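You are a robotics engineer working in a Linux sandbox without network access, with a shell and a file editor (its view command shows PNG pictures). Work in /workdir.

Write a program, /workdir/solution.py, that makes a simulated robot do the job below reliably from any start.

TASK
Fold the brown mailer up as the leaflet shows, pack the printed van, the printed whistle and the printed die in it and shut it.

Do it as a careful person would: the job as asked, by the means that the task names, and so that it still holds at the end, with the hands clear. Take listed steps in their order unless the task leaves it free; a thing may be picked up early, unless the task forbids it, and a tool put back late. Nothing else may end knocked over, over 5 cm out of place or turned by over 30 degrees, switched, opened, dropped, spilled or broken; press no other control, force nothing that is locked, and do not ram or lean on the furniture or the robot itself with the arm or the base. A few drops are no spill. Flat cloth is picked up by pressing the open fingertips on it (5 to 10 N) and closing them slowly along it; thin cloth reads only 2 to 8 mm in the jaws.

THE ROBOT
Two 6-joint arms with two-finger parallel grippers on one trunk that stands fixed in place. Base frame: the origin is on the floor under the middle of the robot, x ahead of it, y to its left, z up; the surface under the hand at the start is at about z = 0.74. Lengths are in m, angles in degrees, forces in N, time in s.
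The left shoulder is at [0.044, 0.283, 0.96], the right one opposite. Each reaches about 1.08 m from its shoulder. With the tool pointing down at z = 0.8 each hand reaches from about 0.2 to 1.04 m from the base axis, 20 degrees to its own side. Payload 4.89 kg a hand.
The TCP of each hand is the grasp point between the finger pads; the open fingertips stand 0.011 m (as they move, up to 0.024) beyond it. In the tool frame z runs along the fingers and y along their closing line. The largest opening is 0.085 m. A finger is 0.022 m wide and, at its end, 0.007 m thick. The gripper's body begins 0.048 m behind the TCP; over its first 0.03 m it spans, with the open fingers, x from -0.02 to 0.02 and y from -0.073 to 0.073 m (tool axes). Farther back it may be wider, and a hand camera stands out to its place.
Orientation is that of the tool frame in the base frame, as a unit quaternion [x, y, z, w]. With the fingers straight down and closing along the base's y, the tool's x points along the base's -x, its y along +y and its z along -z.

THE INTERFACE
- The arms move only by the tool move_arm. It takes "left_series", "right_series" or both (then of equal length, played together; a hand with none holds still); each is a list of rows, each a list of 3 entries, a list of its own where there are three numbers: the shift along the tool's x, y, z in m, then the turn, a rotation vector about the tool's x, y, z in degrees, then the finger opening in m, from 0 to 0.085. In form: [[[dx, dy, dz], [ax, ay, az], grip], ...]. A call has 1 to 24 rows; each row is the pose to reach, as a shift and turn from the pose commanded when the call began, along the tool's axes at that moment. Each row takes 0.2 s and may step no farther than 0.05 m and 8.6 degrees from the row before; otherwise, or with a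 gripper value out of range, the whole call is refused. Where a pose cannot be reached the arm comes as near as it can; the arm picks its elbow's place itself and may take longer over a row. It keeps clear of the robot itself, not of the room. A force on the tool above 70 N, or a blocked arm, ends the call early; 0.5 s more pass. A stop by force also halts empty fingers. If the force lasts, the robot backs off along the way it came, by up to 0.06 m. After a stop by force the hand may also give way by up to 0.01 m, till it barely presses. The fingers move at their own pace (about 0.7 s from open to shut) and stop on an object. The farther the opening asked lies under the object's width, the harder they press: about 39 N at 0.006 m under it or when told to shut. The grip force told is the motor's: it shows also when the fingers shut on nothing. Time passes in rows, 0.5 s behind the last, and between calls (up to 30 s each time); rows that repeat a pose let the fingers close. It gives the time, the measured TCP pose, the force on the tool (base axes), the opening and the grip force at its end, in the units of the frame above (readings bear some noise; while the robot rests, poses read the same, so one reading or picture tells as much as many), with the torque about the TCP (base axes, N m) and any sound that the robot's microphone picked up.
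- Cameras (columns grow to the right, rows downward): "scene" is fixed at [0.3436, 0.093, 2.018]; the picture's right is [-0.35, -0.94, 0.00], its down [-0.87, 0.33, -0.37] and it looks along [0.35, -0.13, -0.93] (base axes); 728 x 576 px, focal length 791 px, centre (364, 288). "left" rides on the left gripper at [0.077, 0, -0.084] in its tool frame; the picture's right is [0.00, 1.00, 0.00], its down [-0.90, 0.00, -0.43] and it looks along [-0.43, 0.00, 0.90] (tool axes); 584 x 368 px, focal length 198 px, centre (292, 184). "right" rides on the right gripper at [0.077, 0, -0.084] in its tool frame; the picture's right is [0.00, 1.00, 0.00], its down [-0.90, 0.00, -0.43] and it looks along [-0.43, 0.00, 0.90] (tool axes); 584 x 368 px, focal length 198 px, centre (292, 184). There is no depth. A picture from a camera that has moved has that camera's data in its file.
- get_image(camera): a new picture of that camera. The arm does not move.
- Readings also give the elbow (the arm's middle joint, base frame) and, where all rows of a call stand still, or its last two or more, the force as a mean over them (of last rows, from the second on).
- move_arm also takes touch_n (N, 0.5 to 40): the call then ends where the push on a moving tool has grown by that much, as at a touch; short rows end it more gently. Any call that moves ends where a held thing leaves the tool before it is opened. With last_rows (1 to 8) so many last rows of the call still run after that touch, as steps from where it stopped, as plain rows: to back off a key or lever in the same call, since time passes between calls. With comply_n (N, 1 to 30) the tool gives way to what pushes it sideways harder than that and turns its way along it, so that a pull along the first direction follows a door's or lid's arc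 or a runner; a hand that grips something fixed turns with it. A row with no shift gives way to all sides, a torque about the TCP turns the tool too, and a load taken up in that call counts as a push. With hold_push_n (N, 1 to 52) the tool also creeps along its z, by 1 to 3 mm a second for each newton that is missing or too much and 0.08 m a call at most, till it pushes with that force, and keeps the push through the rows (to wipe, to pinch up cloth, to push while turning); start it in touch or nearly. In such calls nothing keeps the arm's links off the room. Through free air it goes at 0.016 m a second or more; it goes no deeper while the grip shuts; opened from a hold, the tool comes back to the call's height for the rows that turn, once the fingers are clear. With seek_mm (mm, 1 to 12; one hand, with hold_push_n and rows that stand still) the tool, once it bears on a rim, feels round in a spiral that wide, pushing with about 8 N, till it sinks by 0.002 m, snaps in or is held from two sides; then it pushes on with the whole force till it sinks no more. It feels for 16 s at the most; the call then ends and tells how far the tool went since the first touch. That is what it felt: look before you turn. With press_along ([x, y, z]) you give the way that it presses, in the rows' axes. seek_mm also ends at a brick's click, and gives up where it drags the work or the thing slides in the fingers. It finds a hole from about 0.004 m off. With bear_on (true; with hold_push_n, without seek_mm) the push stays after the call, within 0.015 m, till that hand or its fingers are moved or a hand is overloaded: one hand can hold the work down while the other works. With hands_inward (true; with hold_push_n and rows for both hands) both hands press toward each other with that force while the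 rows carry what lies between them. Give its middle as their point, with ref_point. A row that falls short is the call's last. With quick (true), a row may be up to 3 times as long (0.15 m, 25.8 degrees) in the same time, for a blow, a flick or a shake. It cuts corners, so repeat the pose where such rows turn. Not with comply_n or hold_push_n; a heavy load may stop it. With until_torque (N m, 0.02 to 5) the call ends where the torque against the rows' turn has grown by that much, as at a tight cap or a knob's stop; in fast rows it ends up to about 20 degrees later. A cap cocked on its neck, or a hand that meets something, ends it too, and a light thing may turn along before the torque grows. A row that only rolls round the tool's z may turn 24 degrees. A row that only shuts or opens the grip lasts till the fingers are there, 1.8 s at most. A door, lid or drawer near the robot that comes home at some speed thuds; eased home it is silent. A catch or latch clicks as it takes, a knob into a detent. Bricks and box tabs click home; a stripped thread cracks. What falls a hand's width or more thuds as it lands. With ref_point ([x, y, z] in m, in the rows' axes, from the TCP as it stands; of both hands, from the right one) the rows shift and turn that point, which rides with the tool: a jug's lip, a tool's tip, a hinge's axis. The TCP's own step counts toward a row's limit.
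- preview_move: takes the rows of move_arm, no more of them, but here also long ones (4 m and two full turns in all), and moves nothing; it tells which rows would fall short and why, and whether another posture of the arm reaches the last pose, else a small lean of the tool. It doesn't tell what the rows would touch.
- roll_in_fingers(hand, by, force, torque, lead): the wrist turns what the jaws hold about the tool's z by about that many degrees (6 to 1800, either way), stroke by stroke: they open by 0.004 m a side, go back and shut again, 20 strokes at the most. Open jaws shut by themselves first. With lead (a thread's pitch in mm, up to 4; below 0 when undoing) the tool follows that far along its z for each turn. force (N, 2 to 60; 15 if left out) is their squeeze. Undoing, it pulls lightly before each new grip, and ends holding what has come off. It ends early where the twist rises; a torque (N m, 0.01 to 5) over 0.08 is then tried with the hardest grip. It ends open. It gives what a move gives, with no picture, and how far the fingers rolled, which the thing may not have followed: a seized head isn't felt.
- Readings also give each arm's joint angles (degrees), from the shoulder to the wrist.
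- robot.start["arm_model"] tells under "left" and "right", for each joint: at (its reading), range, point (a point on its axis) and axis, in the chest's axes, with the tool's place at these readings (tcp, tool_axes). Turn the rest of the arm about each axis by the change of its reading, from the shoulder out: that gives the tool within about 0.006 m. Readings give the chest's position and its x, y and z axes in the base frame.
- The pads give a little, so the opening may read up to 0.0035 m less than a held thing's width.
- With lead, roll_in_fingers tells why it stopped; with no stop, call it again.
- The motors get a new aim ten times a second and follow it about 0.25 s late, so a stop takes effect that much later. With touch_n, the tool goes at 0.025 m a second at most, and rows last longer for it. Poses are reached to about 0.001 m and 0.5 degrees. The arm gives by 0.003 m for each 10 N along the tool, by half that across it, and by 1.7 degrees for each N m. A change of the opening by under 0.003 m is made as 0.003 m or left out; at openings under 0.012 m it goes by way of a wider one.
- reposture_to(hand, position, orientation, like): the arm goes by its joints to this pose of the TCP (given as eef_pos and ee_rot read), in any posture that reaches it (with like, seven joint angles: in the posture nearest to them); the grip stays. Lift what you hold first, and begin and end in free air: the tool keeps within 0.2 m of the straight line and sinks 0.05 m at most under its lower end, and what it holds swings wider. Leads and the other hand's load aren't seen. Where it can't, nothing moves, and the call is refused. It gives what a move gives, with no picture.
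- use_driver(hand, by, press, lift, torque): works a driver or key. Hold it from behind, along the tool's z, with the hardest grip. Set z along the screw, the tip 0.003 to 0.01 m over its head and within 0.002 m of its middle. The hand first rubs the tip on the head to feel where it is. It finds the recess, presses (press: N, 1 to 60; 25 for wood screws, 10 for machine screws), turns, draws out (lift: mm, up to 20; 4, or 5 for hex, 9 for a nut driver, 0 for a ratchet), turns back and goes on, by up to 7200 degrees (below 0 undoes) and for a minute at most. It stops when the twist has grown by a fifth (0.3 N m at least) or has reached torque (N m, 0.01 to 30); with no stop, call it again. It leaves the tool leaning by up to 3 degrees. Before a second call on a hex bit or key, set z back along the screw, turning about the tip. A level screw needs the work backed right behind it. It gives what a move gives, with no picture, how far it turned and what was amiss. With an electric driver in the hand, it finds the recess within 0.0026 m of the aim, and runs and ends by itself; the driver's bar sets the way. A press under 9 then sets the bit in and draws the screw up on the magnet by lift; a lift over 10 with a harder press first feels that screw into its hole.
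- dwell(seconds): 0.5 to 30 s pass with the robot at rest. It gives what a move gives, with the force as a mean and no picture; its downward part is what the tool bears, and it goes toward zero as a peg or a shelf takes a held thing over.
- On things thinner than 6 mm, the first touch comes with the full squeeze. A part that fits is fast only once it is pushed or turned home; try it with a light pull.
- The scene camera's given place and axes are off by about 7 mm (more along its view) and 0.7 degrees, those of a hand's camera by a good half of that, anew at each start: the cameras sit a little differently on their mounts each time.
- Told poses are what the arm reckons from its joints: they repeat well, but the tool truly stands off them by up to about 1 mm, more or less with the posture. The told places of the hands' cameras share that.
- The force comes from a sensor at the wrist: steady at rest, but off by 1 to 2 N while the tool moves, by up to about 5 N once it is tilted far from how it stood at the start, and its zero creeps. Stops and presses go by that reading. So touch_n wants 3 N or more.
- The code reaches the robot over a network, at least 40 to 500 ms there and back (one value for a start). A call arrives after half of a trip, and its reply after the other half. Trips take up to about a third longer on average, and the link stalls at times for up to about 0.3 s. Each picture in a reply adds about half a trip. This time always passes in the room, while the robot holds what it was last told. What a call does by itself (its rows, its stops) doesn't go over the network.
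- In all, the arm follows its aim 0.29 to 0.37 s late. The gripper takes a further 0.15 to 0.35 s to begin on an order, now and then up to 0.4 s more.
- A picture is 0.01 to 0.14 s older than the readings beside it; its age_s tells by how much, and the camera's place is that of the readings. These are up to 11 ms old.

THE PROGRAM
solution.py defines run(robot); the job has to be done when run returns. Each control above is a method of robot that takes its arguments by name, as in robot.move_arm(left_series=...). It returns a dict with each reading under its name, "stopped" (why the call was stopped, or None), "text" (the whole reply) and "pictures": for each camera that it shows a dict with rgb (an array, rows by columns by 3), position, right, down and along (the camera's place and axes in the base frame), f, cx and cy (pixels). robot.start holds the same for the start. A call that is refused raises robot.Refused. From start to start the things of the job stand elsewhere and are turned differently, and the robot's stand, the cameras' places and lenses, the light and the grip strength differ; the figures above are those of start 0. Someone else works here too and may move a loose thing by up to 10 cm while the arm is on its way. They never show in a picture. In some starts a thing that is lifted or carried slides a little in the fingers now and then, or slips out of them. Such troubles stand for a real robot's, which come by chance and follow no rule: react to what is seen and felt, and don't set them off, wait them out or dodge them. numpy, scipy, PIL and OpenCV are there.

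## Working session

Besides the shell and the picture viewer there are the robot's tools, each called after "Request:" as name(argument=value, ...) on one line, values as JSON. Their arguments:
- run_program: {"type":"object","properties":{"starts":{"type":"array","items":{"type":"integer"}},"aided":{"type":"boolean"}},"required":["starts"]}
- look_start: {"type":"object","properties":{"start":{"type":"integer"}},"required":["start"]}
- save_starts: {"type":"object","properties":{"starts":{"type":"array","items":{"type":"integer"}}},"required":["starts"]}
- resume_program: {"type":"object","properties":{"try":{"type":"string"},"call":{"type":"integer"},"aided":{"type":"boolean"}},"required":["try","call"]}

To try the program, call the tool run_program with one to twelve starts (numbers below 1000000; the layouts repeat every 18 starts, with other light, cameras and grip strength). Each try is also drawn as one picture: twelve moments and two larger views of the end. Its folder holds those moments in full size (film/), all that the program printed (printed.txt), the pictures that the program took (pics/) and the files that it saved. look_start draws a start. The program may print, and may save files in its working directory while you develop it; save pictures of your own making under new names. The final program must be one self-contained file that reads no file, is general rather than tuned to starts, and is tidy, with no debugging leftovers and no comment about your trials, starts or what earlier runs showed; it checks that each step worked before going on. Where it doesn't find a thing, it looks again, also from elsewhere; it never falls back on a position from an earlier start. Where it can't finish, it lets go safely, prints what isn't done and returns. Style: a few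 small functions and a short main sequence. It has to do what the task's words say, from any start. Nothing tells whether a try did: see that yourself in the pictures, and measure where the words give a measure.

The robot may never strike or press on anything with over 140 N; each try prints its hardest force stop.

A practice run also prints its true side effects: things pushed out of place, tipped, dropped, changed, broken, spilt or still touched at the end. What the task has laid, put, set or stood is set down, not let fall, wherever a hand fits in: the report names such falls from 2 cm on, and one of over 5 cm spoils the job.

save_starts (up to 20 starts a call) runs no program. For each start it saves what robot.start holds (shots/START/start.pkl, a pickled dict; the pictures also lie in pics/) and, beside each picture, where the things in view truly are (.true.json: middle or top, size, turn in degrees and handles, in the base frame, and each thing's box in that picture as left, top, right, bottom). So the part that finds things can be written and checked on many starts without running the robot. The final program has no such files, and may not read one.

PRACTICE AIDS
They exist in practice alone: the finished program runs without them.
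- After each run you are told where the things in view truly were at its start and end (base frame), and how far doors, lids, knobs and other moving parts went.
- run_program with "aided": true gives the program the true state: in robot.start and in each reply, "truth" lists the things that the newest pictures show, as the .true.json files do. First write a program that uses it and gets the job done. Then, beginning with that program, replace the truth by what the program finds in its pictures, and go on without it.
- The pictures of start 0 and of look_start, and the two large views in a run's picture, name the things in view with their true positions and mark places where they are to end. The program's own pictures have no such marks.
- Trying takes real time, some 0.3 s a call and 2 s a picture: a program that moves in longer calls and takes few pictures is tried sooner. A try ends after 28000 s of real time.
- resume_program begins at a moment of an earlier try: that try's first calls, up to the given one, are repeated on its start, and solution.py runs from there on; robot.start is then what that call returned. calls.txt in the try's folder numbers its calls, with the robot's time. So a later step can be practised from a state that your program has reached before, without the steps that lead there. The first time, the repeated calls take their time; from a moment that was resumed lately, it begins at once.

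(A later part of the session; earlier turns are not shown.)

```bash
cd /workdir && cat src/2_vision.py
```

```text
# ---------------------------------------------------------------- the mailer's shape

def symmetric(half):
    return np.array(half + [(-x, y) for x, y in half[::-1]])


def pair(name, parent, x, outline):
    return {(name, side): ((parent, side) if parent in ("outer", "top") else parent, side * x * X, -side * Y,
                           np.array(outline) * (side, 1)) for side in HANDS}


# Each panel of the flat blank, from the middle of its floor with the lid toward +y:
# the panel that it hangs on, a point on that crease, the crease's axis, and its outline.
PANELS = {
    "floor": (None, 0 * X, X, symmetric([(83.3, -51.5), (83.3, 51.5)])),
    "front": ("floor", -51.5 * Y, -X, symmetric([(80, -108.5), (80, -51.5)])),
    "back": ("floor", 51.5 * Y, X, symmetric([(80, 51.5), (80, 109.5)])),
    "lid": ("back", 109.5 * Y, X, symmetric([(72, 109.5), (72, 209)])),
    "tuck": ("lid", 209 * Y, X, symmetric([(67, 209), (67, 245), (61.5, 255.5), (50, 260.5)])),
    **pair("front ear", "front", 80, [(80, -54.5), (127, -55.5), (127, -91), (101, -105), (80, -107)]),
    **pair("back ear", "back", 80, [(80, 54.5), (127, 55.5), (127, 92), (101, 106), (80, 108)]),
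    **pair("outer", "floor", 83.3, [(83.3, -53), (141.3, -53), (141.3, 53), (83.3, 53)]),
    **pair("top", "outer", 141.3, [(141.3, -51), (148.1, -51), (148.1, 51), (141.3, 51)]),
    **pair("inner", "top", 148.1, [(148.1, -49), (204.5, -46), (204.5, 46), (148.1, 49)]),
    **pair("wing", "lid", 72, [(72, 111.5), (85, 116), (100, 128), (120, 153), (120, 186), (72, 202)]),
}


def panel_corners(folds):
    """The corners of both faces of each panel, for the given angles of the creases."""
    frames, corners = {None: (np.eye(3), 1.5 * Z)}, []
    for name, (parent, point, axis, outline) in PANELS.items():
        (R0, t0), R = frames[parent], rot(axis * folds.get(name, 0))
        R, t = frames[name] = R0 @ R, t0 + R0 @ (point - R @ point)
        corners.append(np.array([(x, y, z) for z in (-1.5, 1.5) for x, y in outline]) @ R.T + t)
    return corners


# ---------------------------------------------------------------- seeing

CELL = 4
MAP = np.stack(np.broadcast_arrays(np.arange(-560, 640, CELL), np.arange(280, 1360, CELL)[:, None], 0), -1)
CAMERA_SPREAD = np.array([5, 5, 9, 0.6, 0.6, 0.6])
# For each item: its strongest colour channel, by how much that leads, and its length, width and height.
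ITEMS = {"van": (2, 0.15, (53, 23, 20)), "whistle": (0, 0.7, (59, 22, 17)), "die": (1, 0.12, (20, 20, 20))}


class View:
    """One picture. Its error is how the camera truly sits on its mount: a shift and a turn in the camera's axes."""

    def __init__(self, camera, picture, error):
        self.camera, self.error, self.f = camera, error, picture["f"]
        self.eye = 1000 * (np.array(picture["position"]) - TABLE) @ TO_BASE
        self.axes = TO_BASE.T @ np.column_stack([picture[axis] for axis in ("right", "down", "along")])
        self.centre = np.array([picture["cx"], picture["cy"]]) - 0.5
        self.logs = np.log(cv2.GaussianBlur(np.float32(picture["rgb"]), (0, 0), 0.7) + 8)
        self.brown = self.logs @ np.float32([2, -1, -1])

    def pixels(self, points):
        seen = ((points - self.eye) @ self.axes - self.error[:3]) @ rot(self.error[3:])
        return self.centre + self.f * seen[..., :2] / np.maximum(seen[..., 2:], 20)

    def points(self, pixels, height):
        eye = self.eye + self.axes @ self.error[:3]
        rays = np.c_[(pixels - self.centre) / self.f, np.ones(len(pixels))] @ (self.axes @ rot(self.error[3:])).T
        return eye + rays * (height - eye[2]) / np.minimum(rays[:, 2:], -0.01)


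def sample(image, pixels):
    return map_coordinates(image, [pixels[..., 1], pixels[..., 0]], order=1, cval=np.nan)


def cells(points):
    return np.int32(np.round((points - MAP[0, 0])[..., :2] / CELL))


def covered(panels):
    """The cells of the table's map that lie under the given panels."""
    mask = np.zeros(MAP.shape[:2], np.uint8)
    for corners in panels:
        cv2.fillConvexPoly(mask, cv2.convexHull(cells(corners)), 1)
    return mask


def table_edge(view):
    """How far ahead the table begins: where the dark floor gives way to it."""
    ahead = np.arange(450.0, 760)
    light = sample(view.logs[..., 1], view.pixels(np.stack(np.broadcast_arrays(MAP[0, 60:220, 0], ahead[:, None], 0), -1)))
    rise = np.clip(np.nan_to_num(light[6:] - light[:-6]), -1, 1).mean(1)
    if rise.max() < 0.1:
        raise Failed("the table's edge is not to be seen")
    return ahead[3 + np.convolve(rise, np.ones(5), "same").argmax()]


def search_mailer(view, folds, turns):
    """The rough place of the mailer: where its shape is brownest against a rim round it."""
    brown = sample(view.brown, view.pixels(MAP))
    brown = np.float32(np.clip(np.nan_to_num(brown - np.nanmedian(brown[80:200, 80:250])), -0.1, 0.6))
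    found, panels = [], panel_corners(folds)
    for turn in turns:
        trial = Place(*MAP[100, 140, :2], turn)
        shape = covered(view.points(view.pixels(trial.point(corners)), 0) for corners in panels)[20:181, 60:221]
        rim = cv2.dilate(shape, np.ones((11, 11))) - shape
        kernel = np.float32(shape / shape.sum() - rim / rim.sum())
        _, score, _, (column, row) = cv2.minMaxLoc(cv2.filter2D(brown, -1, kernel, borderType=cv2.BORDER_CONSTANT))
        found.append((score, *MAP[row, column, :2], turn))
    return Place(*max(found)[1:])


def silhouette(view, panels):
    """Spots along the outline that the panels show in a view: weights on the corners, pixels and outward normals."""
    cover, spots, first = np.zeros(view.brown.shape, np.float32), [], 0
    corners = np.vstack(panels)
    pixels = view.pixels(corners)
    for panel in panels:
        hull = first + cv2.convexHull(np.float32(pixels[first:first + len(panel)]), returnPoints=False)[:, 0]
        cv2.fillConvexPoly(cover, np.int32(pixels[hull] * 8), 1, shift=3)
        for a, b in zip(hull, np.roll(hull, -1)):
            edge, count = pixels[b] - pixels[a], int(np.linalg.norm(corners[b] - corners[a]) / 6)
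            for share in (np.arange(count) + 0.5) / max(count, 1):
                weights = np.zeros(len(corners))
                weights[[a, b]] = 1 - share, share
                spots.append((weights, np.array([edge[1], -edge[0]]) / (np.linalg.norm(edge) + 1e-9)))
        first += len(panel)
    weights, normals = map(np.array, zip(*spots))
    pixels = view.pixels(weights @ corners)
    free = (sample(cover, pixels + 3 * normals) == 0) & (sample(cover, pixels + 5 * normals) == 0)
    return weights[free], pixels[free], normals[free]


def card_edges(view, pixels, normals, search):
    """How far out along each normal the brown of the card ends; nan where no such edge shows."""
    steps = np.arange(-search - 2, search + 2.1, 0.5)
    profiles = sample(view.brown, pixels[:, None] + steps[:, None] * normals[:, None])
    drop = np.nan_to_num(sliding_window_view(profiles, 9, axis=1) @ np.array([1, 2, 2, 1, 0, -1, -2, -2, -1]) / 6)
    best = np.clip(drop.argmax(1), 1, drop.shape[1] - 2)
    before, peak, after = (drop[np.arange(len(drop)), best + k] for k in (-1, 0, 1))
    offset = steps[best + 4] + 0.25 * (after - before) / np.maximum(2 * peak - before - after, 1e-6)
    return np.where((peak > 0.12) & (peak >= np.maximum(before, after)), offset, np.nan)


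def fit_mailer(views, box, folds, loose=(), calibrate=False):
    """Fits the mailer's place, its loose creases and, if asked, the cameras' errors to the outlines in the views.

    Returns the place, the creases' angles and the share of the outline that was found where the fit has it.
    """
    errors = {view.camera: view.error for view in views} if calibrate else {}
    known = np.r_[box.origin[:2], box.turn, [folds[name] for name in loose]]
    prior = np.r_[known, np.zeros(6 * len(errors))]
    spread = np.concatenate([[100] * 3, [15] * len(loose)] + [CAMERA_SPREAD * (1 if c == "scene" else 0.6) for c in errors])

    def panels(x):
        for error, value in zip(errors.values(), x[len(known):].reshape(-1, 6)):
            error[:] = value
        return [Place(*x[:3]).point(corners) for corners in panel_corners({**folds, **dict(zip(loose, x[3:]))})]

    def misses(x):
        corners = np.vstack(panels(x))
        return np.concatenate([((view.pixels(weights @ corners) - pixels) * normals).sum(1) - found
                               for view, (weights, pixels, normals), found in zip(views, spots, edges)])

    def costs(x):
        miss = np.nan_to_num(misses(x)) / (search / 4)
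        return np.r_[search / 6 * np.sign(miss) * np.sqrt(np.log1p(miss ** 2)), (x - prior) / spread]

    x = np.concatenate([known, *errors.values()])
    for search in (14, 9, 6, 4, 3):
        spots = [silhouette(view, panels(x)) for view in views]
        edges = [card_edges(view, pixels, normals, search) for view, (_, pixels, normals) in zip(views, spots)]
        x = least_squares(costs, x, x_scale=np.minimum(spread, 3), max_nfev=8).x
    match = np.mean(np.abs(np.nan_to_num(misses(x), nan=9)) < 2)
    fit_mailer.last = spots, misses(x)  #dev
    return Place(x[0], x[1], wrap(x[2])), {**folds, **dict(zip(loose, x[3:]))}, match


def item_blobs(view, name):
    channel, lead, _ = ITEMS[name]
    mask = np.uint8(view.logs[..., channel] - np.delete(view.logs, channel, 2).max(2) > lead)
    mask = cv2.morphologyEx(mask, cv2.MORPH_CLOSE, np.ones((3, 3)))
    return [blob for blob in cv2.findContours(mask, cv2.RETR_EXTERNAL, cv2.CHAIN_APPROX_NONE)[0] if cv2.contourArea(blob) > 25]


def find_item(view, name):
    """The item's place, with y along its length, and the point to grip it by; None if the view does not show it."""
    (length, width, height), found = ITEMS[name][2], []
    for blob in item_blobs(view, name):
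        foot, top = (cv2.convexHull(np.float32(view.points(blob[:, 0], z)[:, :2])) for z in (3, height - 3))
        area, footprint = cv2.intersectConvexConvex(foot, top)
        if area > 100:
            (x, y), sides, turn = cv2.minAreaRect(footprint)
            miss = abs(max(sides) - length) + abs(min(sides) - width)
            if miss < 16 and -450 < x < 560 and 500 < y < 1150:
                turn = wrap(turn + 90 * (sides[0] > sides[1]), 180 if length > width else 90)
                found.append((miss, Place(x, y, turn), blob))
    if not found:
        return None
    _, place, blob = min(found, key=lambda entry: entry[0])
    find_item.last = _  #dev
    filled = cv2.drawContours(np.zeros(view.brown.shape, np.uint8), [blob], 0, 1, -1)
    bulk = cv2.moments(cv2.distanceTransform(filled, cv2.DIST_L2, 5) ** 3)
    thickest = view.points(np.array([[bulk["m10"], bulk["m01"]]]) / bulk["m00"], height / 2)[0]
    return place, place.point(place.local(thickest) * Y)
```

```bash
cd /workdir && cat src/3_handling.py
```

```text
# ---------------------------------------------------------------- looking

STATION_X = 20
MIDDLE = 45 * Y


def step_back(arms, box):
    """Takes both hands to where their cameras see the mailer and they don't hide it from the scene camera."""
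    arms.move({side: [box.seen_from(side).way((190, -90, 170), (10, -10))] for side in HANDS}, rest=1)
    return arms.views("scene", "left", "right")


def find_blank(arms, station):
    """The flat blank's place; the cameras are set right by its outline, seen from two sides."""
    for _ in range(3):
        views = step_back(arms, station)
        box = fit_mailer(views[:1], search_mailer(views[0], {}, range(-180, 180, 5)), {}, calibrate=True)[0]
        box, _, match = fit_mailer(views, box, {}, calibrate=True)
        report(arms, "blank", box, {}, match, views)  #dev
        if match > 0.6:
            return box, views
        station = Place(STATION_X, station.origin[1] - 60)
    raise Failed("the flat mailer was not found")


def calibrate(arms, box, views):
    arms.move({side: [box.seen_from(side).way((150, 100, 100), (0, 0), 150)] for side in HANDS}, rest=1)
    box, _, match = fit_mailer(views + arms.views("left", "right"), box, {}, calibrate=True)
    report(arms, "calibrated", box, {}, match); log("   errors", {k: v.round(2).tolist() for k, v in arms.errors.items()})  #dev
    if match < 0.6:
        raise Failed("the cameras disagree about the mailer's place")
    return box


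def look_for(arms, name, station):
    """The item's place and grip point, by the scene camera, or else by the hands' cameras from several places."""
    for shift in ((0, 0), (0, 200), (150, 200), (-150, 200)):
        for view in step_back(arms, Place(*(station.origin[:2] + shift))):
            found = find_item(view, name)
            if found:
                return found
    raise Failed(f"the {name} was not found")


# ---------------------------------------------------------------- the items

def grip_way(side, item, point, gap, height=0):
    """The fingers either side of the item, as near to the table as their lean allows."""
    way = within_reach(side, np.r_[point[:2], 50, -np.clip(point[0] / 4 - 90, 0, 20), -12, item.turn, gap])
    R = tool_axes(way[3:5], way[5])
    way[2] = height + 2.5 + 11 * abs(R[2, 0]) + (gap / 2 + 4) * abs(R[2, 1])
    return way


def pick(arms, side, name, item, point):
    """Grips the item, looking again on the way down. Returns its middle as seen from the hand, or None."""
    arms.go(side, shifted(arms.aim[side], 70 * Z), grip_way(side, item, point, 52, 230))
    for height in (110, 45, 45, 45):
        arms.go(side, grip_way(side, item, point, 52, height), rest=1)
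        found = find_item(arms.views(HANDS[side])[0], name)
        log("   over", name, height, found and (found[0].origin.round(1), round(found[0].turn), round(find_item.last, 1)), truth(arms, name))  #dev
        if not found:
            return None
        moved, turn = np.linalg.norm(found[1] - point), item.turn
        item, point = found
        item = Place(*item.origin[:2], turn + wrap(item.turn - turn, 90 if name == "die" else 180))
        if height < 100 and moved < 8:
            break
    width = ITEMS[name][2][1]
    arms.go(side, grip_way(side, item, point, 52, 24))
    low = grip_way(side, item, point, 52)
    arms.go(side, low, touch_n=6)
    if arms.aim[side][2] > low[2] + 5:
        return None
    arms.go(side, grip_way(side, item, point, width + 10, arms.aim[side][2] - low[2]))
    arms.go(side, np.r_[arms.aim[side][:6], width - 10], rest=4)
    show(arms, side, "gripped")  #dev
    return item.local(item.origin + item.origin - point) if arms.gap(side) > width - 7 else None


def carry(arms, side, ways):
    """Carries what the hand holds through the ways and sets it down under the last. False if it was lost."""
    grip, width = arms.aim[side][6], arms.gap(side)
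    ways = [shifted(arms.aim[side], 42 * Z)] + [np.r_[way[:6], grip] for way in ways]
    if arms.go(side, *ways, carrying=True, rest=1) or arms.gap(side) < width - 4:
        show(arms, side, "lost")  #dev
        return False
    show(arms, side, "carried")  #dev
    arms.shift(side, -(arms.aim[side][2] + 2) * Z, touch_n=3, carrying=True)
    show(arms, side, "down")  #dev
    arms.go(side, np.r_[shifted(arms.aim[side], 0.5 * Z)[:6], width + 9], rest=3)
    return True


def put(arms, name, found, route):
    """Takes the item along route(side, offset), where the offset is from the grip to the item's middle."""
    side = 1 if found[1][0] > 0 else -1
    offset = pick(arms, side, name, *found)
    if offset is not None:
        carry(arms, side, route(side, offset))
    clear = shifted(arms.aim[side], (100 - arms.aim[side][2]) * np.array([*sin(arms.aim[side][3:5]), 1]))
    arms.go(side, clear, shifted(clear, 130 * Z))


def distance_to(mask):
    return CELL * cv2.distanceTransform(np.uint8(mask == 0), cv2.DIST_L2, 5)


def bare_table(view):
    """The cells of the map round which the view shows nothing but table."""
    light = sample(view.logs[..., 1], view.pixels(MAP))
    light = np.nan_to_num(light - np.nanmedian(light[90:180, 60:240]), nan=-9)
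    return distance_to((cv2.morphologyEx(light, cv2.MORPH_GRADIENT, np.ones((3, 3))) > 0.3) | (np.abs(light) > 0.7)) > 60


def free_spot(views, room, near, station):
    """The nearest bare spot, on the same side of the table, that is out of the blank's way."""
    x, y = MAP[..., 0], MAP[..., 1] - station.origin[1]
    handy = (-350 < x) & (x < 400) & (x * np.sign(near[0]) > 100) & (y > 20) & (y < 310)
    spots = MAP[handy & (room > 80) & np.any([bare_table(view) for view in views], axis=0)]
    if not len(spots):
        raise Failed("there is no free spot on the table")
    return spots[np.linalg.norm(spots - near, axis=1).argmin()]


def clear_way(arms, course, views):
    """Puts one item aside that lies in the blank's way. False if none does."""
    room = distance_to(covered(place.point(corners) for place in course for corners in panel_corners({})))
    for name in ITEMS:
        found = find_item(views[0], name) or look_for(arms, name, course[-1])
        if room[tuple(cells(found[0].origin)[::-1])] < 40 + ITEMS[name][2][0] / 3:
            spot = free_spot(views, room, found[1], course[-1])
            log("park", name, found[0].origin.round(), spot)  #dev
            put(arms, name, found, lambda side, _: [np.r_[spot[:2], height, arms.aim[side][3:]] for height in (50, 20)])
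            return True
    return False


PACKED = {"van": ((22, 16), -14), "whistle": ((-22, 14), -14), "die": ((8, -27), 0)}


def route_into(arms, box, name, side, offset):
    """Low over the table to the mailer's side, over its wall and down inside."""
    spot, lean = PACKED[name]
    grip = np.r_[spot, 0] - offset
    behind = np.clip(box.local(arms.aim[side][:3])[1], -15, 220)
    outside = [(side * 215, behind, 50), (side * 170, -15, 50), (side * 150, -15, 95), (grip[0], -10, 95)]
    inside = [(grip[0], grip[1] + (z - 24) * sin(lean), z) for z in (70, 24)]
    return [box.way(tip, (0, -12)) for tip in outside] + [box.way(tip, (0, lean)) for tip in inside]


# ---------------------------------------------------------------- bringing the blank to the table's edge

def course_to(box, station):
    """The places that the blank passes: to the middle of the table, round, and on to the station."""
    goal = station.point(MIDDLE)
    via = goal + 70 * Y * (abs(box.turn) > 10)
    stops = [np.r_[box.point(MIDDLE)[:2], box.turn], np.r_[via[:2], box.turn], np.r_[via[:2], 0], np.r_[goal[:2], 0]]
    poses = np.vstack([np.linspace(a, b, int(np.abs(b - a).max() / 6) + 2)[1:] for a, b in zip(stops, stops[1:])])
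    return [box] + [Place(*Place(*pose).point(-MIDDLE)[:2], pose[2]) for pose in poses]


def slide(arms, course):
    """Presses the open fingertips on the blank and wipes it along the course."""
    side = 1 if course[0].point(30 * Y)[0] > 0 else -1

    def way(place, height):
        return place.way((0, 30, height), spin=-course[0].turn / 2, gap=70)

    arms.go(side, way(course[0], 120), way(course[0], 15), rest=1)
    if fit_mailer(arms.views("scene", HANDS[-side]), course[0], {})[2] > 0.4:
        arms.hold(side, 9)
        show(arms, side, "pressing")  #dev
        arms.go(side, *[way(place, arms.aim[side][2]) for place in course], rest=2)
        show(arms, side, "slid")  #dev
    arms.shift(side, 120 * Z)


def bring_to_edge(arms):
    """Lays the blank with its front wall over the table's edge, with the items out of its way."""
    station = Place(STATION_X, 645)
    for _ in range(14):
        box, views = find_blank(arms, station)
        station = Place(STATION_X, table_edge(views[0]) + 60)
        course = course_to(box, station)
        if clear_way(arms, course, views):
            continue
        if np.abs((box.origin - station.origin) / (12, 5, 1)).max() < 1 and abs(box.turn) < 2:
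            return calibrate(arms, box, views)
        slide(arms, course)
    raise Failed("the mailer could not be brought to the table's edge")
```

```bash
cd /workdir && cat src/4_folding.py src/5_main.py src/9_dev.py mk.sh last.sh
```

```text
# ---------------------------------------------------------------- folding

def pushing(point, normal, lean, spin):
    """Where the shut fingertips stand when their foremost edge is on the face through the point."""
    R = tool_axes(lean, spin)
    return point + normal * (1.5 + 11 * abs(normal @ R[:, 0]) + 4.5 * abs(normal @ R[:, 1]))


def wall_way(box, end, x, angle, lean, spin=0):
    """The shut fingers behind the front (end -1) or back (end 1) wall, which stands at the angle."""
    along, normal = end * Y * cos(angle) + Z * sin(angle), end * Y * sin(angle) - Z * cos(angle)
    fingers = tool_axes(lean, spin)[:, 2]
    overhang = max(0, 12 * (normal @ fingers) / max(0.3, abs(along @ fingers)))
    return box.way(pushing((x, end * 51.5, 1.5) + 45 * along, normal, lean, spin) + overhang * normal, lean, spin)


def feel_table(arms, side, spot):
    """Sets the fingertips just clear of the table."""
    spot = within_reach(side, shifted(spot, 40 * Z))
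    arms.go(side, spot, shifted(spot, -28 * Z))
    arms.touch(side, 20)
    arms.go(side, shifted(arms.aim[side], 3 * Z), shifted(arms.aim[side], 0.6 * Z), rest=2)


def press_edge(arms, side, outward, radius, force):
    """Presses the fingers' side on a flap's edge, so that it follows them up.

    Returns the way round the crease at that radius, by angle and by how much nearer to the crease and lower it runs.
    """
    start = arms.press(side, -outward, force, arms.force(side))
    return lambda angle, nearer=0, lower=0: shifted(
        start, ((radius - nearer) * cos(angle) - radius) * outward + ((radius - nearer) * sin(angle) - lower) * Z)


def let_go(arms, side, *ways):
    arms.go(side, shifted(arms.aim[side], 8 * Z), shifted(arms.aim[side], 22 * Z), *ways)


def raise_lid(arms, box):
    """Lifts the lid by the tuck flap's edge, takes it again from lower down and slides down its back."""
    feel_table(arms, 1, box.way((30, 276, 0), spin=170))
    level = arms.aim[1][2] - 11 * sin(-arms.aim[1][4])
    arc = press_edge(arms, 1, box.R @ Y, 151, 8)
    arms.go(1, *[arc(a, a / 40) for a in (1, 2, 4, 7, *range(10, 35, 3))], rest=1)
    show(arms, 1, "raised", "scene")  #dev
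    arms.go(1, arc(28), arc(21, -3), arc(12, -8), arc(3, -8), arc(3, -2), rest=1)
    arms.go(1, *[arc(a, 1, 16) for a in range(10, 91, 4)], box.way((30, 70, 125), spin=170), box.way((30, 45, 105), spin=170))
    show(arms, 1, "up", "scene")  #dev
    arms.go(1, *[box.way((30, y, z), spin=170) for y, z in ((90, 45), (126, 15), (126, level))], step=12, rest=2)
    show(arms, 1, "root", "scene")  #dev


def fold_back_wall(arms, box):
    def behind(angle, lean, spin):
        return wall_way(box, 1, 30, angle, lean, spin)

    arms.move({-1: [box.way((-100, -60, 110), (-20, -40)), *[box.way((15, -28, z), (-20, -52)) for z in (60, 20)]],
               1: [box.way((60, 200, 80), spin=90)]})
    arms.hold(-1, 22)
    show(arms, -1, "hold")  #dev
    raise_lid(arms, box)
    arc = press_edge(arms, 1, box.R @ Y, 59, 10)
    arms.go(1, *[arc(a, min(a / 25, 2), max(0, a - 45) / 3) for a in (2, 4, 7, *range(10, 91, 4))], rest=1)
    show(arms, 1, "90", "scene")  #dev
    arms.go(1, *[behind(a, (np.interp(a, [90, 120], [0, 10]), 0), 170) for a in np.linspace(100, 168, 16)], rest=2)
    show(arms, 1, "top", "scene")  #dev
    arms.go(1, *[behind(a, (10, np.interp(a, [70, 110, 150], [30, 20, 0])), 165) for a in np.linspace(168, 70, 18)],
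            box.way((100, 140, 60), (25, 20), 150), box.way((220, 100, 150), (10, 0), 120))
    let_go(arms, -1, box.way((-60, -60, 120), (-20, -10)))


def fold_front_wall(arms, box):
    def behind(angle):
        return wall_way(box, -1, 25, angle, (20, np.interp(angle, [90, 160], [-45, -30])))

    expect(front=None, **{"front ear": None})  #dev
    arms.move({-1: [box.way(tip, (-26, -8)) for tip in ((-60, 0, 120), (0, 20, 70), (0, 20, 15))],
               1: [box.way((30, -150, z), (20, -45)) for z in (60, -20)]})
    arms.hold(-1, 20)
    show(arms, -1, "hold")  #dev
    arms.go(1, *map(behind, np.linspace(-15, 170, 36)), rest=2)
    show(arms, 1, "top", "scene")  #dev
    arms.go(1, *map(behind, np.linspace(170, 65, 18)), box.way((100, -120, 100), (10, -20)))
    let_go(arms, -1, box.way((0, 0, 70), (-26, -8)), box.way((-100, -20, 130), (-10, -10)))


def hold_floor(arms, box, force=18):
    """The hand across from box.side stands on the mailer's floor."""
    arms.go(-box.side, *[box.way((-20, -3, z), (-14, -1), -60) for z in (130, 15)])
    arms.hold(-box.side, force)
    show(arms, -box.side, "hold")  #dev


def leave_floor(arms, box):
    let_go(arms, -box.side, box.way((-20, -3, 100), (-14, -1), -60), box.way((-150, -60, 170), (-10, -10)))


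def ear_way(box, end, angle):
    """The shut fingers low behind an ear that stands at the angle to its wall."""
    along, normal = np.array([cos(angle), -end * sin(angle), 0]), np.array([sin(angle), end * cos(angle), 0])
    poses = {1: [(40, 15, 90), (40, 10, 90), (35, 0, 90), (25, -12, 70), (20, -25, 30), (12, -28, 0)],
             -1: [(10, -20, 0), (15, -20, 0), (22, -15, 0), (25, -5, 0), (20, 5, 0), (10, 12, 0)]}[end]
    *lean, spin = (np.interp(angle, [-60, 0, 45, 90, 130, 175], values) for values in zip(*poses))
    point = (80, end * 53, 15) + along * np.interp(angle, [20, 60], [39, 34])
    return box.way(pushing(point, normal, lean, spin), lean, spin)


def fold_ears(arms, box):
    side = box.side
    hold_floor(arms, box, 15)
    arms.go(side, box.way((190, -40, 120), (20, -10)))
    for end in (1, -1):
        first, spin = ear_way(box, end, -60), 45 + 45 * end
        arms.go(side, box.way((170, end * 70, 70), (30, 0), spin), shifted(first, box.R @ (35, end * 10, 30)), first)
        expect(**{("front ear", "back ear")[end > 0]: None}, side=side)  #dev
        arms.go(side, *[ear_way(box, end, a) for a in np.linspace(-50, 172, 24)], rest=2)
        show(arms, side, "top", "scene")  #dev
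        arms.go(side, *[ear_way(box, end, a) for a in np.linspace(172, 60, 12)], box.way((140, end * 20, 50), (30, 0), spin))
        expect(**{("front ear", "back ear")[end > 0]: 88}, side=side)  #dev
    arms.go(side, box.way((170, -60, 150), (10, -10)))
    leave_floor(arms, box)


def square_walls(arms, box):
    """Folding the ears pushes the walls outward; this stands them up again."""
    hold_floor(arms, box)
    angles = (50, 60, 70, 80, 90, 90, 90, 70, 50)
    back = [box.way((190, 120, 110), (20, 15)), box.way((60, 125, 50), (15, 28))]
    front = box.way((150, -100, 110), (15, -10))
    arms.go(box.side, *back, *[wall_way(box, 1, 45, a, (15, 28)) for a in angles], *back[::-1])
    arms.go(box.side, front, *[wall_way(box, -1, 45, a, (15, -20)) for a in angles], front)
    leave_floor(arms, box)


def raise_side_flap(arms, box):
    """Lifts the side flap by its edge, then pushes it up from behind till the outer wall stands."""
    def behind(angle):
        radius = np.interp(angle, [10, 35, 100], [119, 110, 104])
        tip = 92.3 + radius * cos(angle), -10, max(6, radius * sin(angle) - 14)
        return box.way(tip, (np.interp(angle, [10, 60], [15, 25]), 0), 90)

    side = box.side
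    expect(outer=None, top=None, inner=None, side=side)  #dev
    feel_table(arms, side, box.way((220, -22, 0), spin=90))
    arc = press_edge(arms, side, box.R @ X, 60, 8)
    arms.go(side, *[arc(a, a / 30) for a in (2, 5, *range(10, 51, 5))], rest=1)
    show(arms, side, "raised", "scene")  #dev
    arms.go(side, arc(40), arc(30, -4), arc(20, -10), box.way((220, -10, 12), (15, 0), 90))
    arms.go(side, *map(behind, range(10, 111, 5)), rest=1)
    arms.go(side, *map(behind, range(100, 49, -10)), box.way((185, -10, 75), (25, 0), 90))
    show(arms, side, "back", "scene")  #dev


def roll_side_wall(arms, box):
    """Pinches the inner wall down over the ears, then presses the wall's top till its tab is home."""
    def astride(x, z, lean, gap):
        return box.way((x - gap / 2 * cos(lean), 0, z + gap / 2 * sin(lean)), (lean, 0), 0, gap)

    side = box.side
    arms.go(side, box.way((185, 0, 70), (30, 0)), astride(195, 25, 40, 70), astride(160, 22, 50, 68))
    arms.go(side, astride(85, 22, 50, 68), step=15, rest=2)
    arms.go(side, *[astride(85, 22, lean, gap) for lean, gap in ((45, 56), (35, 45), (25, 34), (12, 22))], rest=2)
    arms.go(side, astride(85, 23, 0, 14), box.way((80, 0, 23)), rest=5)
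    show(arms, side, "pinched", "scene")  #dev
    arms.go(side, box.way((80, 0, 23), gap=20), box.way((80, 0, 72), gap=20), box.way((79.5, 0, 72)), rest=3)
    expect(outer=90, top=90, inner=90, side=side)  #dev
    arms.touch(side, 20)
    show(arms, side, "top")  #dev
    arms.shift(side, -10 * Z, step=3, rest=3)
    show(arms, side, "pressed", "scene")  #dev
    arms.go(side, box.way((80, 0, 80)), box.way((170, -60, 150), (10, -10)))


def fold_side(arms, box):
    hold_floor(arms, box)
    raise_side_flap(arms, box)
    roll_side_wall(arms, box)
    leave_floor(arms, box)


# ---------------------------------------------------------------- the lid

def wing_way(box, angle):
    """The shut fingers behind a wing that stands at the angle to the upright lid."""
    along, normal = np.array([cos(angle), -sin(angle), 0]), np.array([sin(angle), cos(angle), 0])
    leans = [(45, 10), (45, 8), (48, 0), (48, -15), (40, -30), (28, -40)]
    lean = [np.interp(angle, [-30, 0, 45, 90, 130, 180], values) for values in zip(*leans)]
    return box.way(pushing((72, 54, 118) + 36 * along, normal, lean, 0), lean)


def fold_wing(arms, box):
    """One hand holds the lid from above while the other folds the wing."""
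    def over_lid(y, z, gap):
        return box.way((0, y, z), spin=-90, gap=gap)

    side, first = box.side, wing_way(box, -30)
    expect(lid=None, tuck=None)  #dev
    arms.go(-side, box.way((-100, 0, 235), spin=-45, gap=60), over_lid(66, 235, 60), over_lid(66, 190, 60),
            over_lid(54, 190, 40), over_lid(54, 146, 30), step=25)
    arms.go(-side, over_lid(54, 146, 0), rest=4)
    show(arms, -side, "pinched")  #dev
    expect(lid=0, wing=None, side=side)  #dev
    arms.go(side, box.way((170, 40, 130), (35, 0)), shifted(first, box.R @ (40, 5, 0)), first)
    arms.go(side, *[wing_way(box, a) for a in np.linspace(-20, 177, 21)], rest=2)
    show(arms, side, "top", "scene")  #dev
    arms.go(side, *[wing_way(box, a) for a in np.linspace(177, 65, 12)], box.way((170, -40, 150), (20, -10)))
    arms.go(-side, over_lid(54, 146, 30), over_lid(54, 235, 30), box.way((-170, -30, 235), (-10, -10)))


def lid_corner(lid):
    """Where the tuck flap joins the lid, when that is folded by the angle."""
    return np.array([0, 51.5 - 99.6 * sin(lid), 59.5 + 99.6 * cos(lid)])


def tuck_point(lid, tuck, distance):
    return lid_corner(lid) + distance * np.array([0, -sin(lid + tuck), cos(lid + tuck)])


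def hold_wall(arms, box):
    """The left hand stands on the left wall."""
    arms.go(-1, *[box.way((-81, 5, z), (-32, 0)) for z in (130, 75)])
    arms.hold(-1, 20)
    show(arms, -1, "hold")  #dev


def fold_tuck(arms, box):
    def on_tuck(lid, tuck, distance=12, gap=0):
        return box.way(tuck_point(lid, tuck, distance), (0, -lid - tuck), 90, gap)

    hold_wall(arms, box)
    expect(lid=None, tuck=None, wing=None)  #dev
    arms.go(1, box.way((100, 0, 235), spin=45, gap=50), box.way((0, 54, 235), spin=90, gap=50), on_tuck(0, 0, 30, 50),
            on_tuck(0, 0, gap=20), step=25)
    arms.go(1, on_tuck(0, 0), rest=4)
    show(arms, 1, "pinched")  #dev
    arms.go(1, *[on_tuck(-0.3 * a, a) for a in range(10, 121, 10)], rest=2)
    arms.go(1, *[on_tuck(5 - 0.3 * a, a) for a in range(110, 59, -10)], on_tuck(-13, 60, gap=30), on_tuck(-13, 60, 75, 30),
            box.way((170, -30, 235), (10, -10), 30))
    let_go(arms, -1)


def shut_lid(arms, box):
    """Brings the lid down, bending the tuck flap in between two fingertips, and presses it home."""
    def behind_lid(lid):
        return box.way(lid_corner(lid) + (0, -20, 4), (0, 25), 90, 50)

    def over_corner(lid, tuck, on_tuck=28):
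        a = lid_corner(lid) + 28 * np.array([0, sin(lid), -cos(lid)]) + 1.5 * np.array([0, cos(lid), sin(lid)])
        b = tuck_point(lid, tuck, on_tuck) + 1.5 * np.array([0, cos(lid + tuck), sin(lid + tuck)])
        return box.way((a + b) / 2, (0, np.degrees(np.arctan2(a[2] - b[2], a[1] - b[1])) * -1), 90, np.linalg.norm(a - b))

    hold_wall(arms, box)
    expect(lid=None, tuck=None, wing=None)  #dev
    arms.go(1, box.way((120, -20, 240), (0, -10), 60, 50), box.way((0, 20, 240), (0, -20), 90, 50),
            box.way((0, 85, 200), (0, 15), 90, 50), *map(behind_lid, (-28, -15, 0, 15)), over_corner(35, 68), rest=2)
    arms.go(1, over_corner(45, 80), over_corner(50, 100), over_corner(53, 116), step=15, rest=3)
    show(arms, 1, "53", "scene")  #dev
    arms.go(1, over_corner(60, 116), over_corner(66, 115), over_corner(72, 112, 24), step=15, rest=2)
    show(arms, 1, "72", "scene")  #dev
    arms.go(1, box.way((0, -20, 120), (0, -10), 90, 45), box.way((0, -30, 120), spin=90), rest=3)
    arms.go(1, box.way((0, -34, 75), spin=90), step=10)
    arms.go(1, box.way((0, -36, 58), spin=90), step=4, rest=3)
    show(arms, 1, "home", "scene")  #dev
    arms.go(1, box.way((0, -36, 110), spin=90), box.way((150, -60, 170), (10, -10)))
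    let_go(arms, -1)


# ---------------------------------------------------------------- the job

def each_side(name, angle):
    return {(name, side): angle for side in HANDS}


def side_wall(side):
    return {("outer", side): 90, ("top", side): 90, ("inner", side): 90, "front": 88, "back": 88}


# Each step of the leaflet: its name, what does it, on which side, and the angles at which it leaves the creases.
FOLDING = [
    ("raising the back wall", fold_back_wall, 1, {"back": 84, "lid": -4, "tuck": 0, **each_side("back ear", -30)}),
    ("raising the front wall", fold_front_wall, 1, {"front": 82, **each_side("front ear", -30)}),
    ("folding the right ears", fold_ears, 1, {("back ear", 1): 88, ("front ear", 1): 88, "front": 74, "back": 74}),
    ("folding the left ears", fold_ears, -1, {("back ear", -1): 88, ("front ear", -1): 88, "front": 74, "back": 74}),
    ("rolling the right wall over", fold_side, 1, side_wall(1)),
    ("rolling the left wall over", fold_side, -1, side_wall(-1)),
]
SHUTTING = [
    ("folding the right wing", fold_wing, 1, {("wing", 1): 91, "lid": 0}),
    ("folding the left wing", fold_wing, -1, {("wing", -1): 91, "lid": 0}),
    ("folding the tuck flap", fold_tuck, 1, {"tuck": 59, "lid": -7}),
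    ("shutting the lid", shut_lid, 1, {"tuck": 89, "lid": 90}),
]


def work_through(arms, box, folds, steps):
    for name, step, side, result in steps:
        log("==", name); expect(box=box, folds=folds)  #dev
        step(arms, box.seen_from(side))
        folds = {**folds, **result}
        expect(box=box, folds=folds)  #dev
        views = step_back(arms, box)
        box, seen, match = fit_mailer(views, box, folds, list(folds))
        report(arms, name, box, seen, match, views)  #dev
    return box, folds


def pack(arms, box, name):
    found = look_for(arms, name, box)
    put(arms, name, found, lambda side, offset: route_into(arms, box, name, side, offset))


def run(robot):
    arms = Arms(robot)
    try:
        box = bring_to_edge(arms)
        box, folds = work_through(arms, box, {}, FOLDING)
        for name in ITEMS:
            pack(arms, box, name)
        box, folds = work_through(arms, box, folds, SHUTTING)
    except Failed as trouble:
        log("FAILED", arms.n, trouble); arms.views("scene", "left", "right")  #dev
        print("Not done:", trouble)

np.set_printoptions(suppress=True, linewidth=220)
def log(*a):
    with open("log.txt", "a") as f: print(*a, file=f)
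def text(arms):
    with open("texts.txt", "a") as f: print(arms.n, arms.reply["text"], file=f)
    if "heard" in arms.reply["text"]: log("   ", arms.n, [l for l in arms.reply["text"].split("\n") if "heard" in l])
def note(arms, r):
    for t in r.get("truth", []) or []: arms.T[t["name"].replace("brown mailer ", "")] = dict(t, n=arms.n)
def _views(self, *cameras):
    out = []
    for c in cameras:
        r = self.robot.get_image(camera=c); self.n += 1; note(self, r); out.append(View(c, r["pictures"][c], self.errors[c]))
    return out
Arms.views = _views
def truth(arms, name):
    m = arms.T.get("printed " + name); return m and f"true {-m['centre'][1] * 1000:.0f} {m['centre'][0] * 1000:.0f} {m['centre'][2] * 1000 - 740:.0f} {wrap(m['yaw'], 180):.0f} tilt {m['tilt']}"
def state(arms, n):
    m = arms.T.get("brown mailer")
    if not m: return ""
    return " ".join("".join(w[0] for w in k.split()) + f"={t['now']:.0f}" + ("" if t["n"] > n else "?") for k, t in sorted(arms.T.items()) if "now" in t and abs(t["now"]) > 0.5) + \
        f" | {-m['centre'][1] * 1000:.0f} {m['centre'][0] * 1000:.0f} {wrap(m['yaw'] + 90):.0f} tilt {m['tilt']}" + ("" if m["n"] > n else "?")
def short(k): return k[0] if isinstance(k, str) else "rl"[k[1] < 0] + "".join(w[0] for w in k[0].split())
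def report(arms, tag, box, folds, match, views=()):
    log(f"[{arms.n}] t={arms.reply['clock']} SEEN {box.origin[:2].round(1)} {box.turn:.1f} m={match:.2f}", " ".join(f"{short(k)}={v:.0f}" for k, v in folds.items()))
    if arms.T: log("     true", state(arms, arms.n - 3))
def show(arms, side, tag, *cams):
    m = arms.measured(side, arms.aim[side][6])
    log(f"[{arms.n}] {tag} {HANDS[side][0]} {np.round(m[:5])} e={np.round(m[:3] - arms.aim[side][:3], 1)} F={np.round(arms.force(side))} w={arms.gap(side):.1f}", (arms.reply["stopped"] or "")[:40])
    if cams and arms.T and PEEK:
        n = arms.n; arms.views(*cams); log("     ", state(arms, n))
PEEK = True
STATE = {}
def expect(box=None, folds=None, side=0, **k):
    if box: STATE.clear(); STATE.update(folds, box=box)
    for name, v in k.items():
        for key in ([name] if name in PANELS else [(name, s) for s in HANDS if side in (0, s)]): STATE[key] = v
#!/bin/sh
# ./mk.sh [extra file] : development build;  ./mk.sh final : the stripped program
if [ "$1" = final ]; then cat src/[1-5]*.py | grep -v '#dev' > solution.py
else cat src/[1-5]*.py src/9_dev.py ${1:+dev/$1.py} | grep -v "${SKIP:-#dev2}" > solution.py; fi
#!/bin/sh
d=$(ls -d runs/* | tail -1); echo $d; [ "$d" = "$(cat /tmp/lastrun 2>/dev/null)" ] && { echo "(no new run)"; exit; }; echo $d > /tmp/lastrun; cut -c1-${1:-240} $d/log.txt; tail -5 $d/printed.txt
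```

```bash
cd /workdir && grep -n "def cage" -A45 dev/steps.py | head -110; cat dev/dry.py; cat dev/kin.py
```

```text
3:def cage_ways(box, diagonal, swap, slack, height):
4-    ways = {}
5-    for side in HANDS:
6-        k = side * swap
7-        ways[side] = box.way((k * (131 + slack), k * diagonal * (64 + slack), height), spin=0 if swap > 0 else -180 * np.sign(box.turn))
8-    return ways
9-
10:def cage(arms, box, goal, diagonal=1):
11-    arms.move({s: [cage_ways(box, diagonal, 1, 8, h)[s] for h in (60, 8)] for s in HANDS})
12-    level = {}
13-    for s in HANDS:
14-        arms.touch(s, 15); level[s] = arms.aim[s][2]
15-    log("level", level)
16-    places = [Place(*(box.origin + (goal.origin - box.origin) * t)[:2], box.turn + (goal.turn - box.turn) * t) for t in np.linspace(0, 1, 20)]
17-    arms.move({s: [cage_ways(box, diagonal, 1, 0, level[s])[s]] for s in HANDS}, step=3)
18-    arms.move({s: [cage_ways(p, diagonal, 1, 0, level[s])[s] for p in places] for s in HANDS}, rest=2)
19-    show(arms, goal, "caged")
20-    arms.move({s: [cage_ways(goal, diagonal, 1, 5, h)[s] for h in (level[s], level[s] + 1, 80)] for s in HANDS})
21-
22-def pushing(point, normal, lean, spin):
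23-    """Where the shut fingertips stand when their foremost edge is on the face through `point`."""
24-    R = axes(lean, spin)
25-    return np.asarray(point) + normal * (1.5 + 11 * abs(normal @ R[:, 0]) + 4.5 * abs(normal @ R[:, 1]))
26-
27-def flap_way(box, hinge, flat, angle, length, radius, lean, spin):
28-    """The shut fingers behind a flap that points along `flat` when unfolded and now stands at `angle`."""
29-    out, normal = flat * cos(angle) + Z * sin(angle), flat * sin(angle) - Z * cos(angle)
30-    R = axes(lean, spin)
31-    overhang = max(0, (length - radius) * (normal @ R[:, 2]) / max(0.3, abs(out @ R[:, 2])))
32-    return box.way(pushing(hinge + 1.5 * Z + radius * out, normal, lean, spin) + overhang * normal, lean, spin)
33-
34-def wall_way(box, end, x, angle, lean, spin, radius=45):
35-    return flap_way(box, np.array([x, end * 51.5, 0]), end * Y, angle, 57, radius, lean, spin)
36-
37-def table_level(arms, side, spot):
38-    arms.go(side, spot + np.r_[40 * Z, 0, 0, 0, 0], spot + np.r_[7 * Z, 0, 0, 0, 0])
39-    if not arms.touch(side, 15): raise Failed("no table")
40-    level = arms.aim[side][2] + 0.6
41-    arms.go(side, arms.shifted(side, 3 * Z), arms.shifted(side, 0.6 * Z), rest=2)
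42-    return level
43-
44-def press_edge(arms, side, inward, force=10):
45-    """Slide the shut fingertips just above the table against the card's edge till they press on it."""
46-    zero = arms.force(side)
47-    for _ in range(8):
48-        missing = force + (arms.force(side) - zero) @ inward
49-        log("   missing", round(missing, 1), np.round(arms.force(side) - zero, 1), np.round(arms.measured(side, 0)[:3], 1))
50-        if missing < 1.5: return arms.aim[side]
51-        arms.go(side, arms.shifted(side, 0.33 * missing * inward), rest=2)
52-    raise Failed("no edge")
53-
54-def arc(start, outward, radius, angle, shorter=0, lower=0):
55-    r = radius - shorter
"""Dry run of solution.py: kinematics only, with vision replaced by the nominal state.  dry.py edge [wall]"""
import sys, os, pickle, numpy as np, json, cv2
sys.path.insert(0, "/workdir/dev")
from kin import *
ns = {}; EDGE = float(sys.argv[1]) if len(sys.argv) > 1 else 585; WALL = float(sys.argv[2]) if len(sys.argv) > 2 else 590
def distances(pts, ang):
    out = {}; folds = {k: v or 0 for k, v in ang.items() if k != "box"}
    for (n, (_, _, _, poly)), c in zip(ns["PANELS"].items(), ns["panel_corners"](folds)):
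        if n in ang and ang[n] is None: continue
        k = len(poly); mid = (c[:k] + c[k:]) / 2; A = np.linalg.lstsq(np.c_[poly, np.ones(k)], mid, rcond=None)[0]
        q = (pts - A[2]) @ np.column_stack([A[0], A[1], np.cross(A[0], A[1])])
        d = np.array([max(0, -cv2.pointPolygonTest(np.float32(poly), (float(a), float(b)), True)) for a, b in q[:, :2]])
        out[n] = np.hypot(d, q[:, 2]) - 1.5
    return out
class Fake:
    class Refused(Exception): pass
    def __init__(s, start=11):
        s.start = pickle.load(open(f"/workdir/shots/{start}/start.pkl", "rb")); s.start.pop("truth", None); s.n = 0; s.t = 0
        s.q = {h: np.radians(np.array(s.start[h + "_joint angles"])[IDX]) for h in ARMS}; s.g = {h: 0.085 for h in ARMS}
        s.cmd = {h: (np.array(s.start[h + "_eef_pos"]), Rot.from_quat(s.start[h + "_ee_rot"]).as_matrix()) for h in ARMS}
    def reply(s, stopped=None):
        r = {"clock": round(s.t, 1), "stopped": stopped, "text": "", "pictures": s.start["pictures"]}
        for h in ARMS:
            j = np.zeros(7); j[IDX] = np.degrees(s.q[h])
            r.update({h + "_eef_pos": s.cmd[h][0], h + "_ee_rot": Rot.from_matrix(s.cmd[h][1]).as_quat(), h + "_wrist_force": np.zeros(3), h + "_grip_width": max(s.g[h], 0.022), h + "_joint angles": j})
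        return r
    def get_image(s, camera): s.n += 1; return s.reply()
    def move_arm(s, left_series=None, right_series=None, **kw):
        s.n += 1; ser = {h: v for h, v in (("left", left_series), ("right", right_series)) if v}
        base = dict(s.cmd); worst = (1, 0, 0); notes = {}; stopped = None
        for i in range(len(next(iter(ser.values())))):
            s.t += 0.2
            for h, rows in ser.items():
                d, a, g = rows[i]; p0, R0 = base[h]; p, R = p0 + R0 @ d, R0 @ Rot.from_rotvec(a, degrees=True).as_matrix()
                if np.linalg.norm(p - s.cmd[h][0]) > 0.05 or np.degrees(Rot.from_matrix(R.T @ s.cmd[h][1]).magnitude()) > 8.6: notes["step"] = i
                s.q[h], e, ea = ARMS[h].ik(s.q[h], p, R); s.cmd[h] = (p, R); s.g[h] = g; q = np.degrees(s.q[h])
                if e > 0.001 or ea > 0.5: notes[h + " short"] = (i, round(e * 1000), round(ea), np.round(q))
                elif q[2] < 12 or abs(q[5]) > 171 or not 15 < q[4] < 165: notes[h + " limit"] = (i, np.round(q))
                c, r, nm = ARMS[h].spheres(s.q[h], g); low = np.where(c[:, 0] + r > EDGE / 1000, c[:, 2] - r - 0.74, 1); low[[n == "pad" for n in nm]] = 1
                if (c[:, 1] - r).min() < -WALL / 1000 + 0.03: notes["wall"] = (i, round((c[:, 1] - r).min(), 3))
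                if low.min() < 0.002: notes[h + " low"] = (i, nm[low.argmin()], round(low.min() * 1000))
                if ns.get("STATE"):
                    pts = ns["STATE"]["box"].seen_from(1).local((c - [0, 0, 0.74]) @ ns["TO_BASE"] * 1000); keep = np.array([n not in ("fore", "w1", "w2") for n in nm])
                    for pn, dist in distances(pts[keep], ns["STATE"]).items():
                        dist = dist - r[keep] * 1000; names = np.array(nm)[keep]
                        if pn == "floor" or ns["STATE"].get(pn, 0) == 0 or not os.environ.get("PADS"): dist[(names == "pad") | (names == "finger")] = 9
                        key = h[0] + ">" + ns["short"](pn)
                        if dist.min() < min(1, notes.get(key, (0, 9))[1]): notes[key] = (i, round(dist.min()), str(names[dist.argmin()]))
                if "touch_n" in kw and p[2] < p0[2] - 1e-3 and p[2] + 0.0242 * R[2, 2] - 0.011 * abs(R[2, 0]) < 0.7405:
                    s.cmd[h] = (p + [0, 0, 0.741 - (p[2] + 0.0242 * R[2, 2] - 0.011 * abs(R[2, 0]))], R); stopped = "touch"; notes.pop(h + " low", None)
            worst = min(worst, clearance(s.q["left"], s.g["left"], s.q["right"], s.g["right"]))
            if stopped: break
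        if kw.get("touch_n", 9) < 5: stopped = "touch"
        if worst[0] < 0.015: notes["arms"] = (round(worst[0] * 1000), *worst[1:])
        if notes: print(" ", s.n, sys._getframe(2).f_code.co_name, sys._getframe(3).f_code.co_name, str(notes).replace("'", "").replace("array", "").replace("  ", " ").replace("np.float64", ""))
        return s.reply(stopped)
if __name__ == "__main__":
    os.makedirs("/tmp/dry", exist_ok=True); src = open("/workdir/solution.py").read(); os.chdir("/tmp/dry")
    exec(src, ns); P = ns["Place"]; box = P(ns["STATION_X"], EDGE + 60); only = os.environ.get("ONLY", "")
    ns["log"] = lambda *a: print(*a) if a[0] in ("==", "FAILED") else None
    ns["fit_mailer"] = lambda views, box, folds, *a, **k: (box, folds, 1); ns["Arms"].press = lambda s, side, *a: s.aim[side]
    items = {"van": P(330, 900, 60), "whistle": P(427, 1043, -80), "die": P(-200, 1005, 40)}; ns["find_item"] = lambda v, n: (items[n], items[n].origin); ns["find_item"].last = 0
    ns["bring_to_edge"] = lambda arms: (ns["step_back"](arms, box), ns["calibrate"](arms, box, []), ns["step_back"](arms, box))[1]
    ns["run"](Fake())
"""Offline arm model: FK, IK, capsules, and a dry-run robot."""
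import numpy as np, pickle
from scipy.spatial.transform import Rotation as Rot
S0 = pickle.load(open("/workdir/shots/11/start.pkl", "rb"))
IDX = [0, 1, 3, 4, 5, 6]
class Arm:
    def __init__(s, m):
        s.q0 = np.radians(np.array(m["at"])[IDX]); s.rng = np.radians(np.array(m["range"])[IDX])
        s.pt = np.array(m["point"])[IDX] + [0, 0, 0.96]; s.ax = np.array(m["axis"])[IDX]; s.ax /= np.linalg.norm(s.ax, axis=1)[:, None]
        s.tcp = np.array(m["tcp"]) + [0, 0, 0.96]; s.R = Rot.from_matrix(np.array(m["tool_axes"]).T).as_matrix()
    def fk(s, q):
        R = np.eye(3); t = np.zeros(3); P = []; A = []
        Rs = Rot.from_rotvec(s.ax * (q - s.q0)[:, None]).as_matrix()
        for i in range(6):
            P.append(R @ s.pt[i] + t); A.append(R @ s.ax[i])
            t = R @ (s.pt[i] - Rs[i] @ s.pt[i]) + t; R = R @ Rs[i]
        return R @ s.tcp + t, R @ s.R, np.array(P), np.array(A)
    def ik(s, q, p, R, it=25):
        q = q.copy()
        for _ in range(it):
            pp, RR, P, A = s.fk(q)
            e = np.r_[p - pp, Rot.from_matrix(R @ RR.T).as_rotvec()]
            if np.abs(e).max() < 2e-5: break
            J = np.vstack([np.cross(A, pp - P).T, A.T])
            dq = J.T @ np.linalg.solve(J @ J.T + 1e-5 * np.eye(6), e)
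            q = np.clip(q + dq * min(1, 0.3 / np.abs(dq).max()), s.rng[:, 0], s.rng[:, 1])
        return q, np.linalg.norm(e[:3]), np.degrees(np.linalg.norm(e[3:]))
    def spheres(s, q, g):
        """(centre, radius, name) spheres approximating wrist and gripper"""
        p, R, P, A = s.fk(q); out = []
        def cap(a, b, r, nm):
            n = int(np.linalg.norm(np.array(b) - a) / (0.6 * r)) + 1
            for k in range(n + 1): out.append((np.array(a) + (np.array(b) - a) * k / n, r, nm))
        w1 = P[3]; w2 = P[4]; w3 = w2 + A[4] * ((P[5] - w2) @ A[4]); d = (w2 - w1) / np.linalg.norm(w2 - w1); e = (w3 - w2) / np.linalg.norm(w3 - w2)
        cap(P[2], w1, 0.042, "fore"); cap(w1 - 0.02 * d, w2, 0.045, "w1"); cap(w2 - 0.02 * e, w3, 0.045, "w2")
        T = lambda x, y, z: p + R @ np.array([x, y, z]) / 1000
        cap(w3 - 0.02 * R[:, 2], T(0, 0, -150), 0.042, "w3"); cap(T(0, 0, -150), T(0, 0, -85), 0.0375, "palm")
        cap(T(77, 0, -100), T(77, 0, -112), 0.024, "cam"); cap(T(35, 0, -125), T(70, 0, -115), 0.01, "stalk")
        cap(T(-48, 0, -110), T(-48, 0, -130), 0.018, "block")
        u = g / 0.085; w = g * 500; tip = 11 + 13.2 * np.sqrt(max(0, 1 - u * u)) ** 1.3
        for sg in (-1, 1):
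            for x in (-7, 0, 7): cap(T(x, sg * (w + 2.2), tip - 4), T(x, sg * (w + 4), tip - 35), 0.004, "pad")
            cap(T(0, sg * (w + 7), tip - 12), T(0, sg * (w + 8), tip - 40), 0.007, "finger")
            cap(T(0, sg * (w + 10), tip - 44), T(0, sg * (w + 22), tip - 52), 0.011, "link")
            cap(T(0, sg * (w + 22), tip - 52), T(0, sg * (53 + 8 * u), -64 - 22 * u), 0.012, "link")
            for x in (-12, 12): cap(T(x, sg * (w + 8), tip - 44), T(x, sg * 13, -77), 0.0075, "knuckle")
        return np.array([o[0] for o in out]), np.array([o[1] for o in out]), [o[2] for o in out]
ARMS = {h: Arm(S0["arm_model"][h]) for h in ("left", "right")}
def clearance(ql, gl, qr, gr):
    a, ra, na = ARMS["left"].spheres(ql, gl); b, rb, nb = ARMS["right"].spheres(qr, gr)
    D = np.linalg.norm(a[:, None] - b[None], axis=2) - ra[:, None] - rb[None]
    i, j = np.unravel_index(D.argmin(), D.shape); return D[i, j], na[i], nb[j]
if __name__ == "__main__":
    for h, A in ARMS.items():
        p, R, P, ax = A.fk(A.q0); print(h, np.round(P, 3), np.round(p, 3))
    A = ARMS["right"]; DOWN = np.diag([-1., 1, -1])
    for z in (0.764, 0.85, 0.95):
        row = []
        for y in (0.15, 0.05, -0.05, -0.15, -0.3, -0.42):
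            q = A.q0
            for x in np.arange(0.6, 1.2, 0.005):
                q, e, a = A.ik(q, np.array([x, y, z]), DOWN, 60)
                if e > 1e-3 or q[2] < np.radians(12): break
            row.append(round(float(x), 3))
        print(z, row)
```

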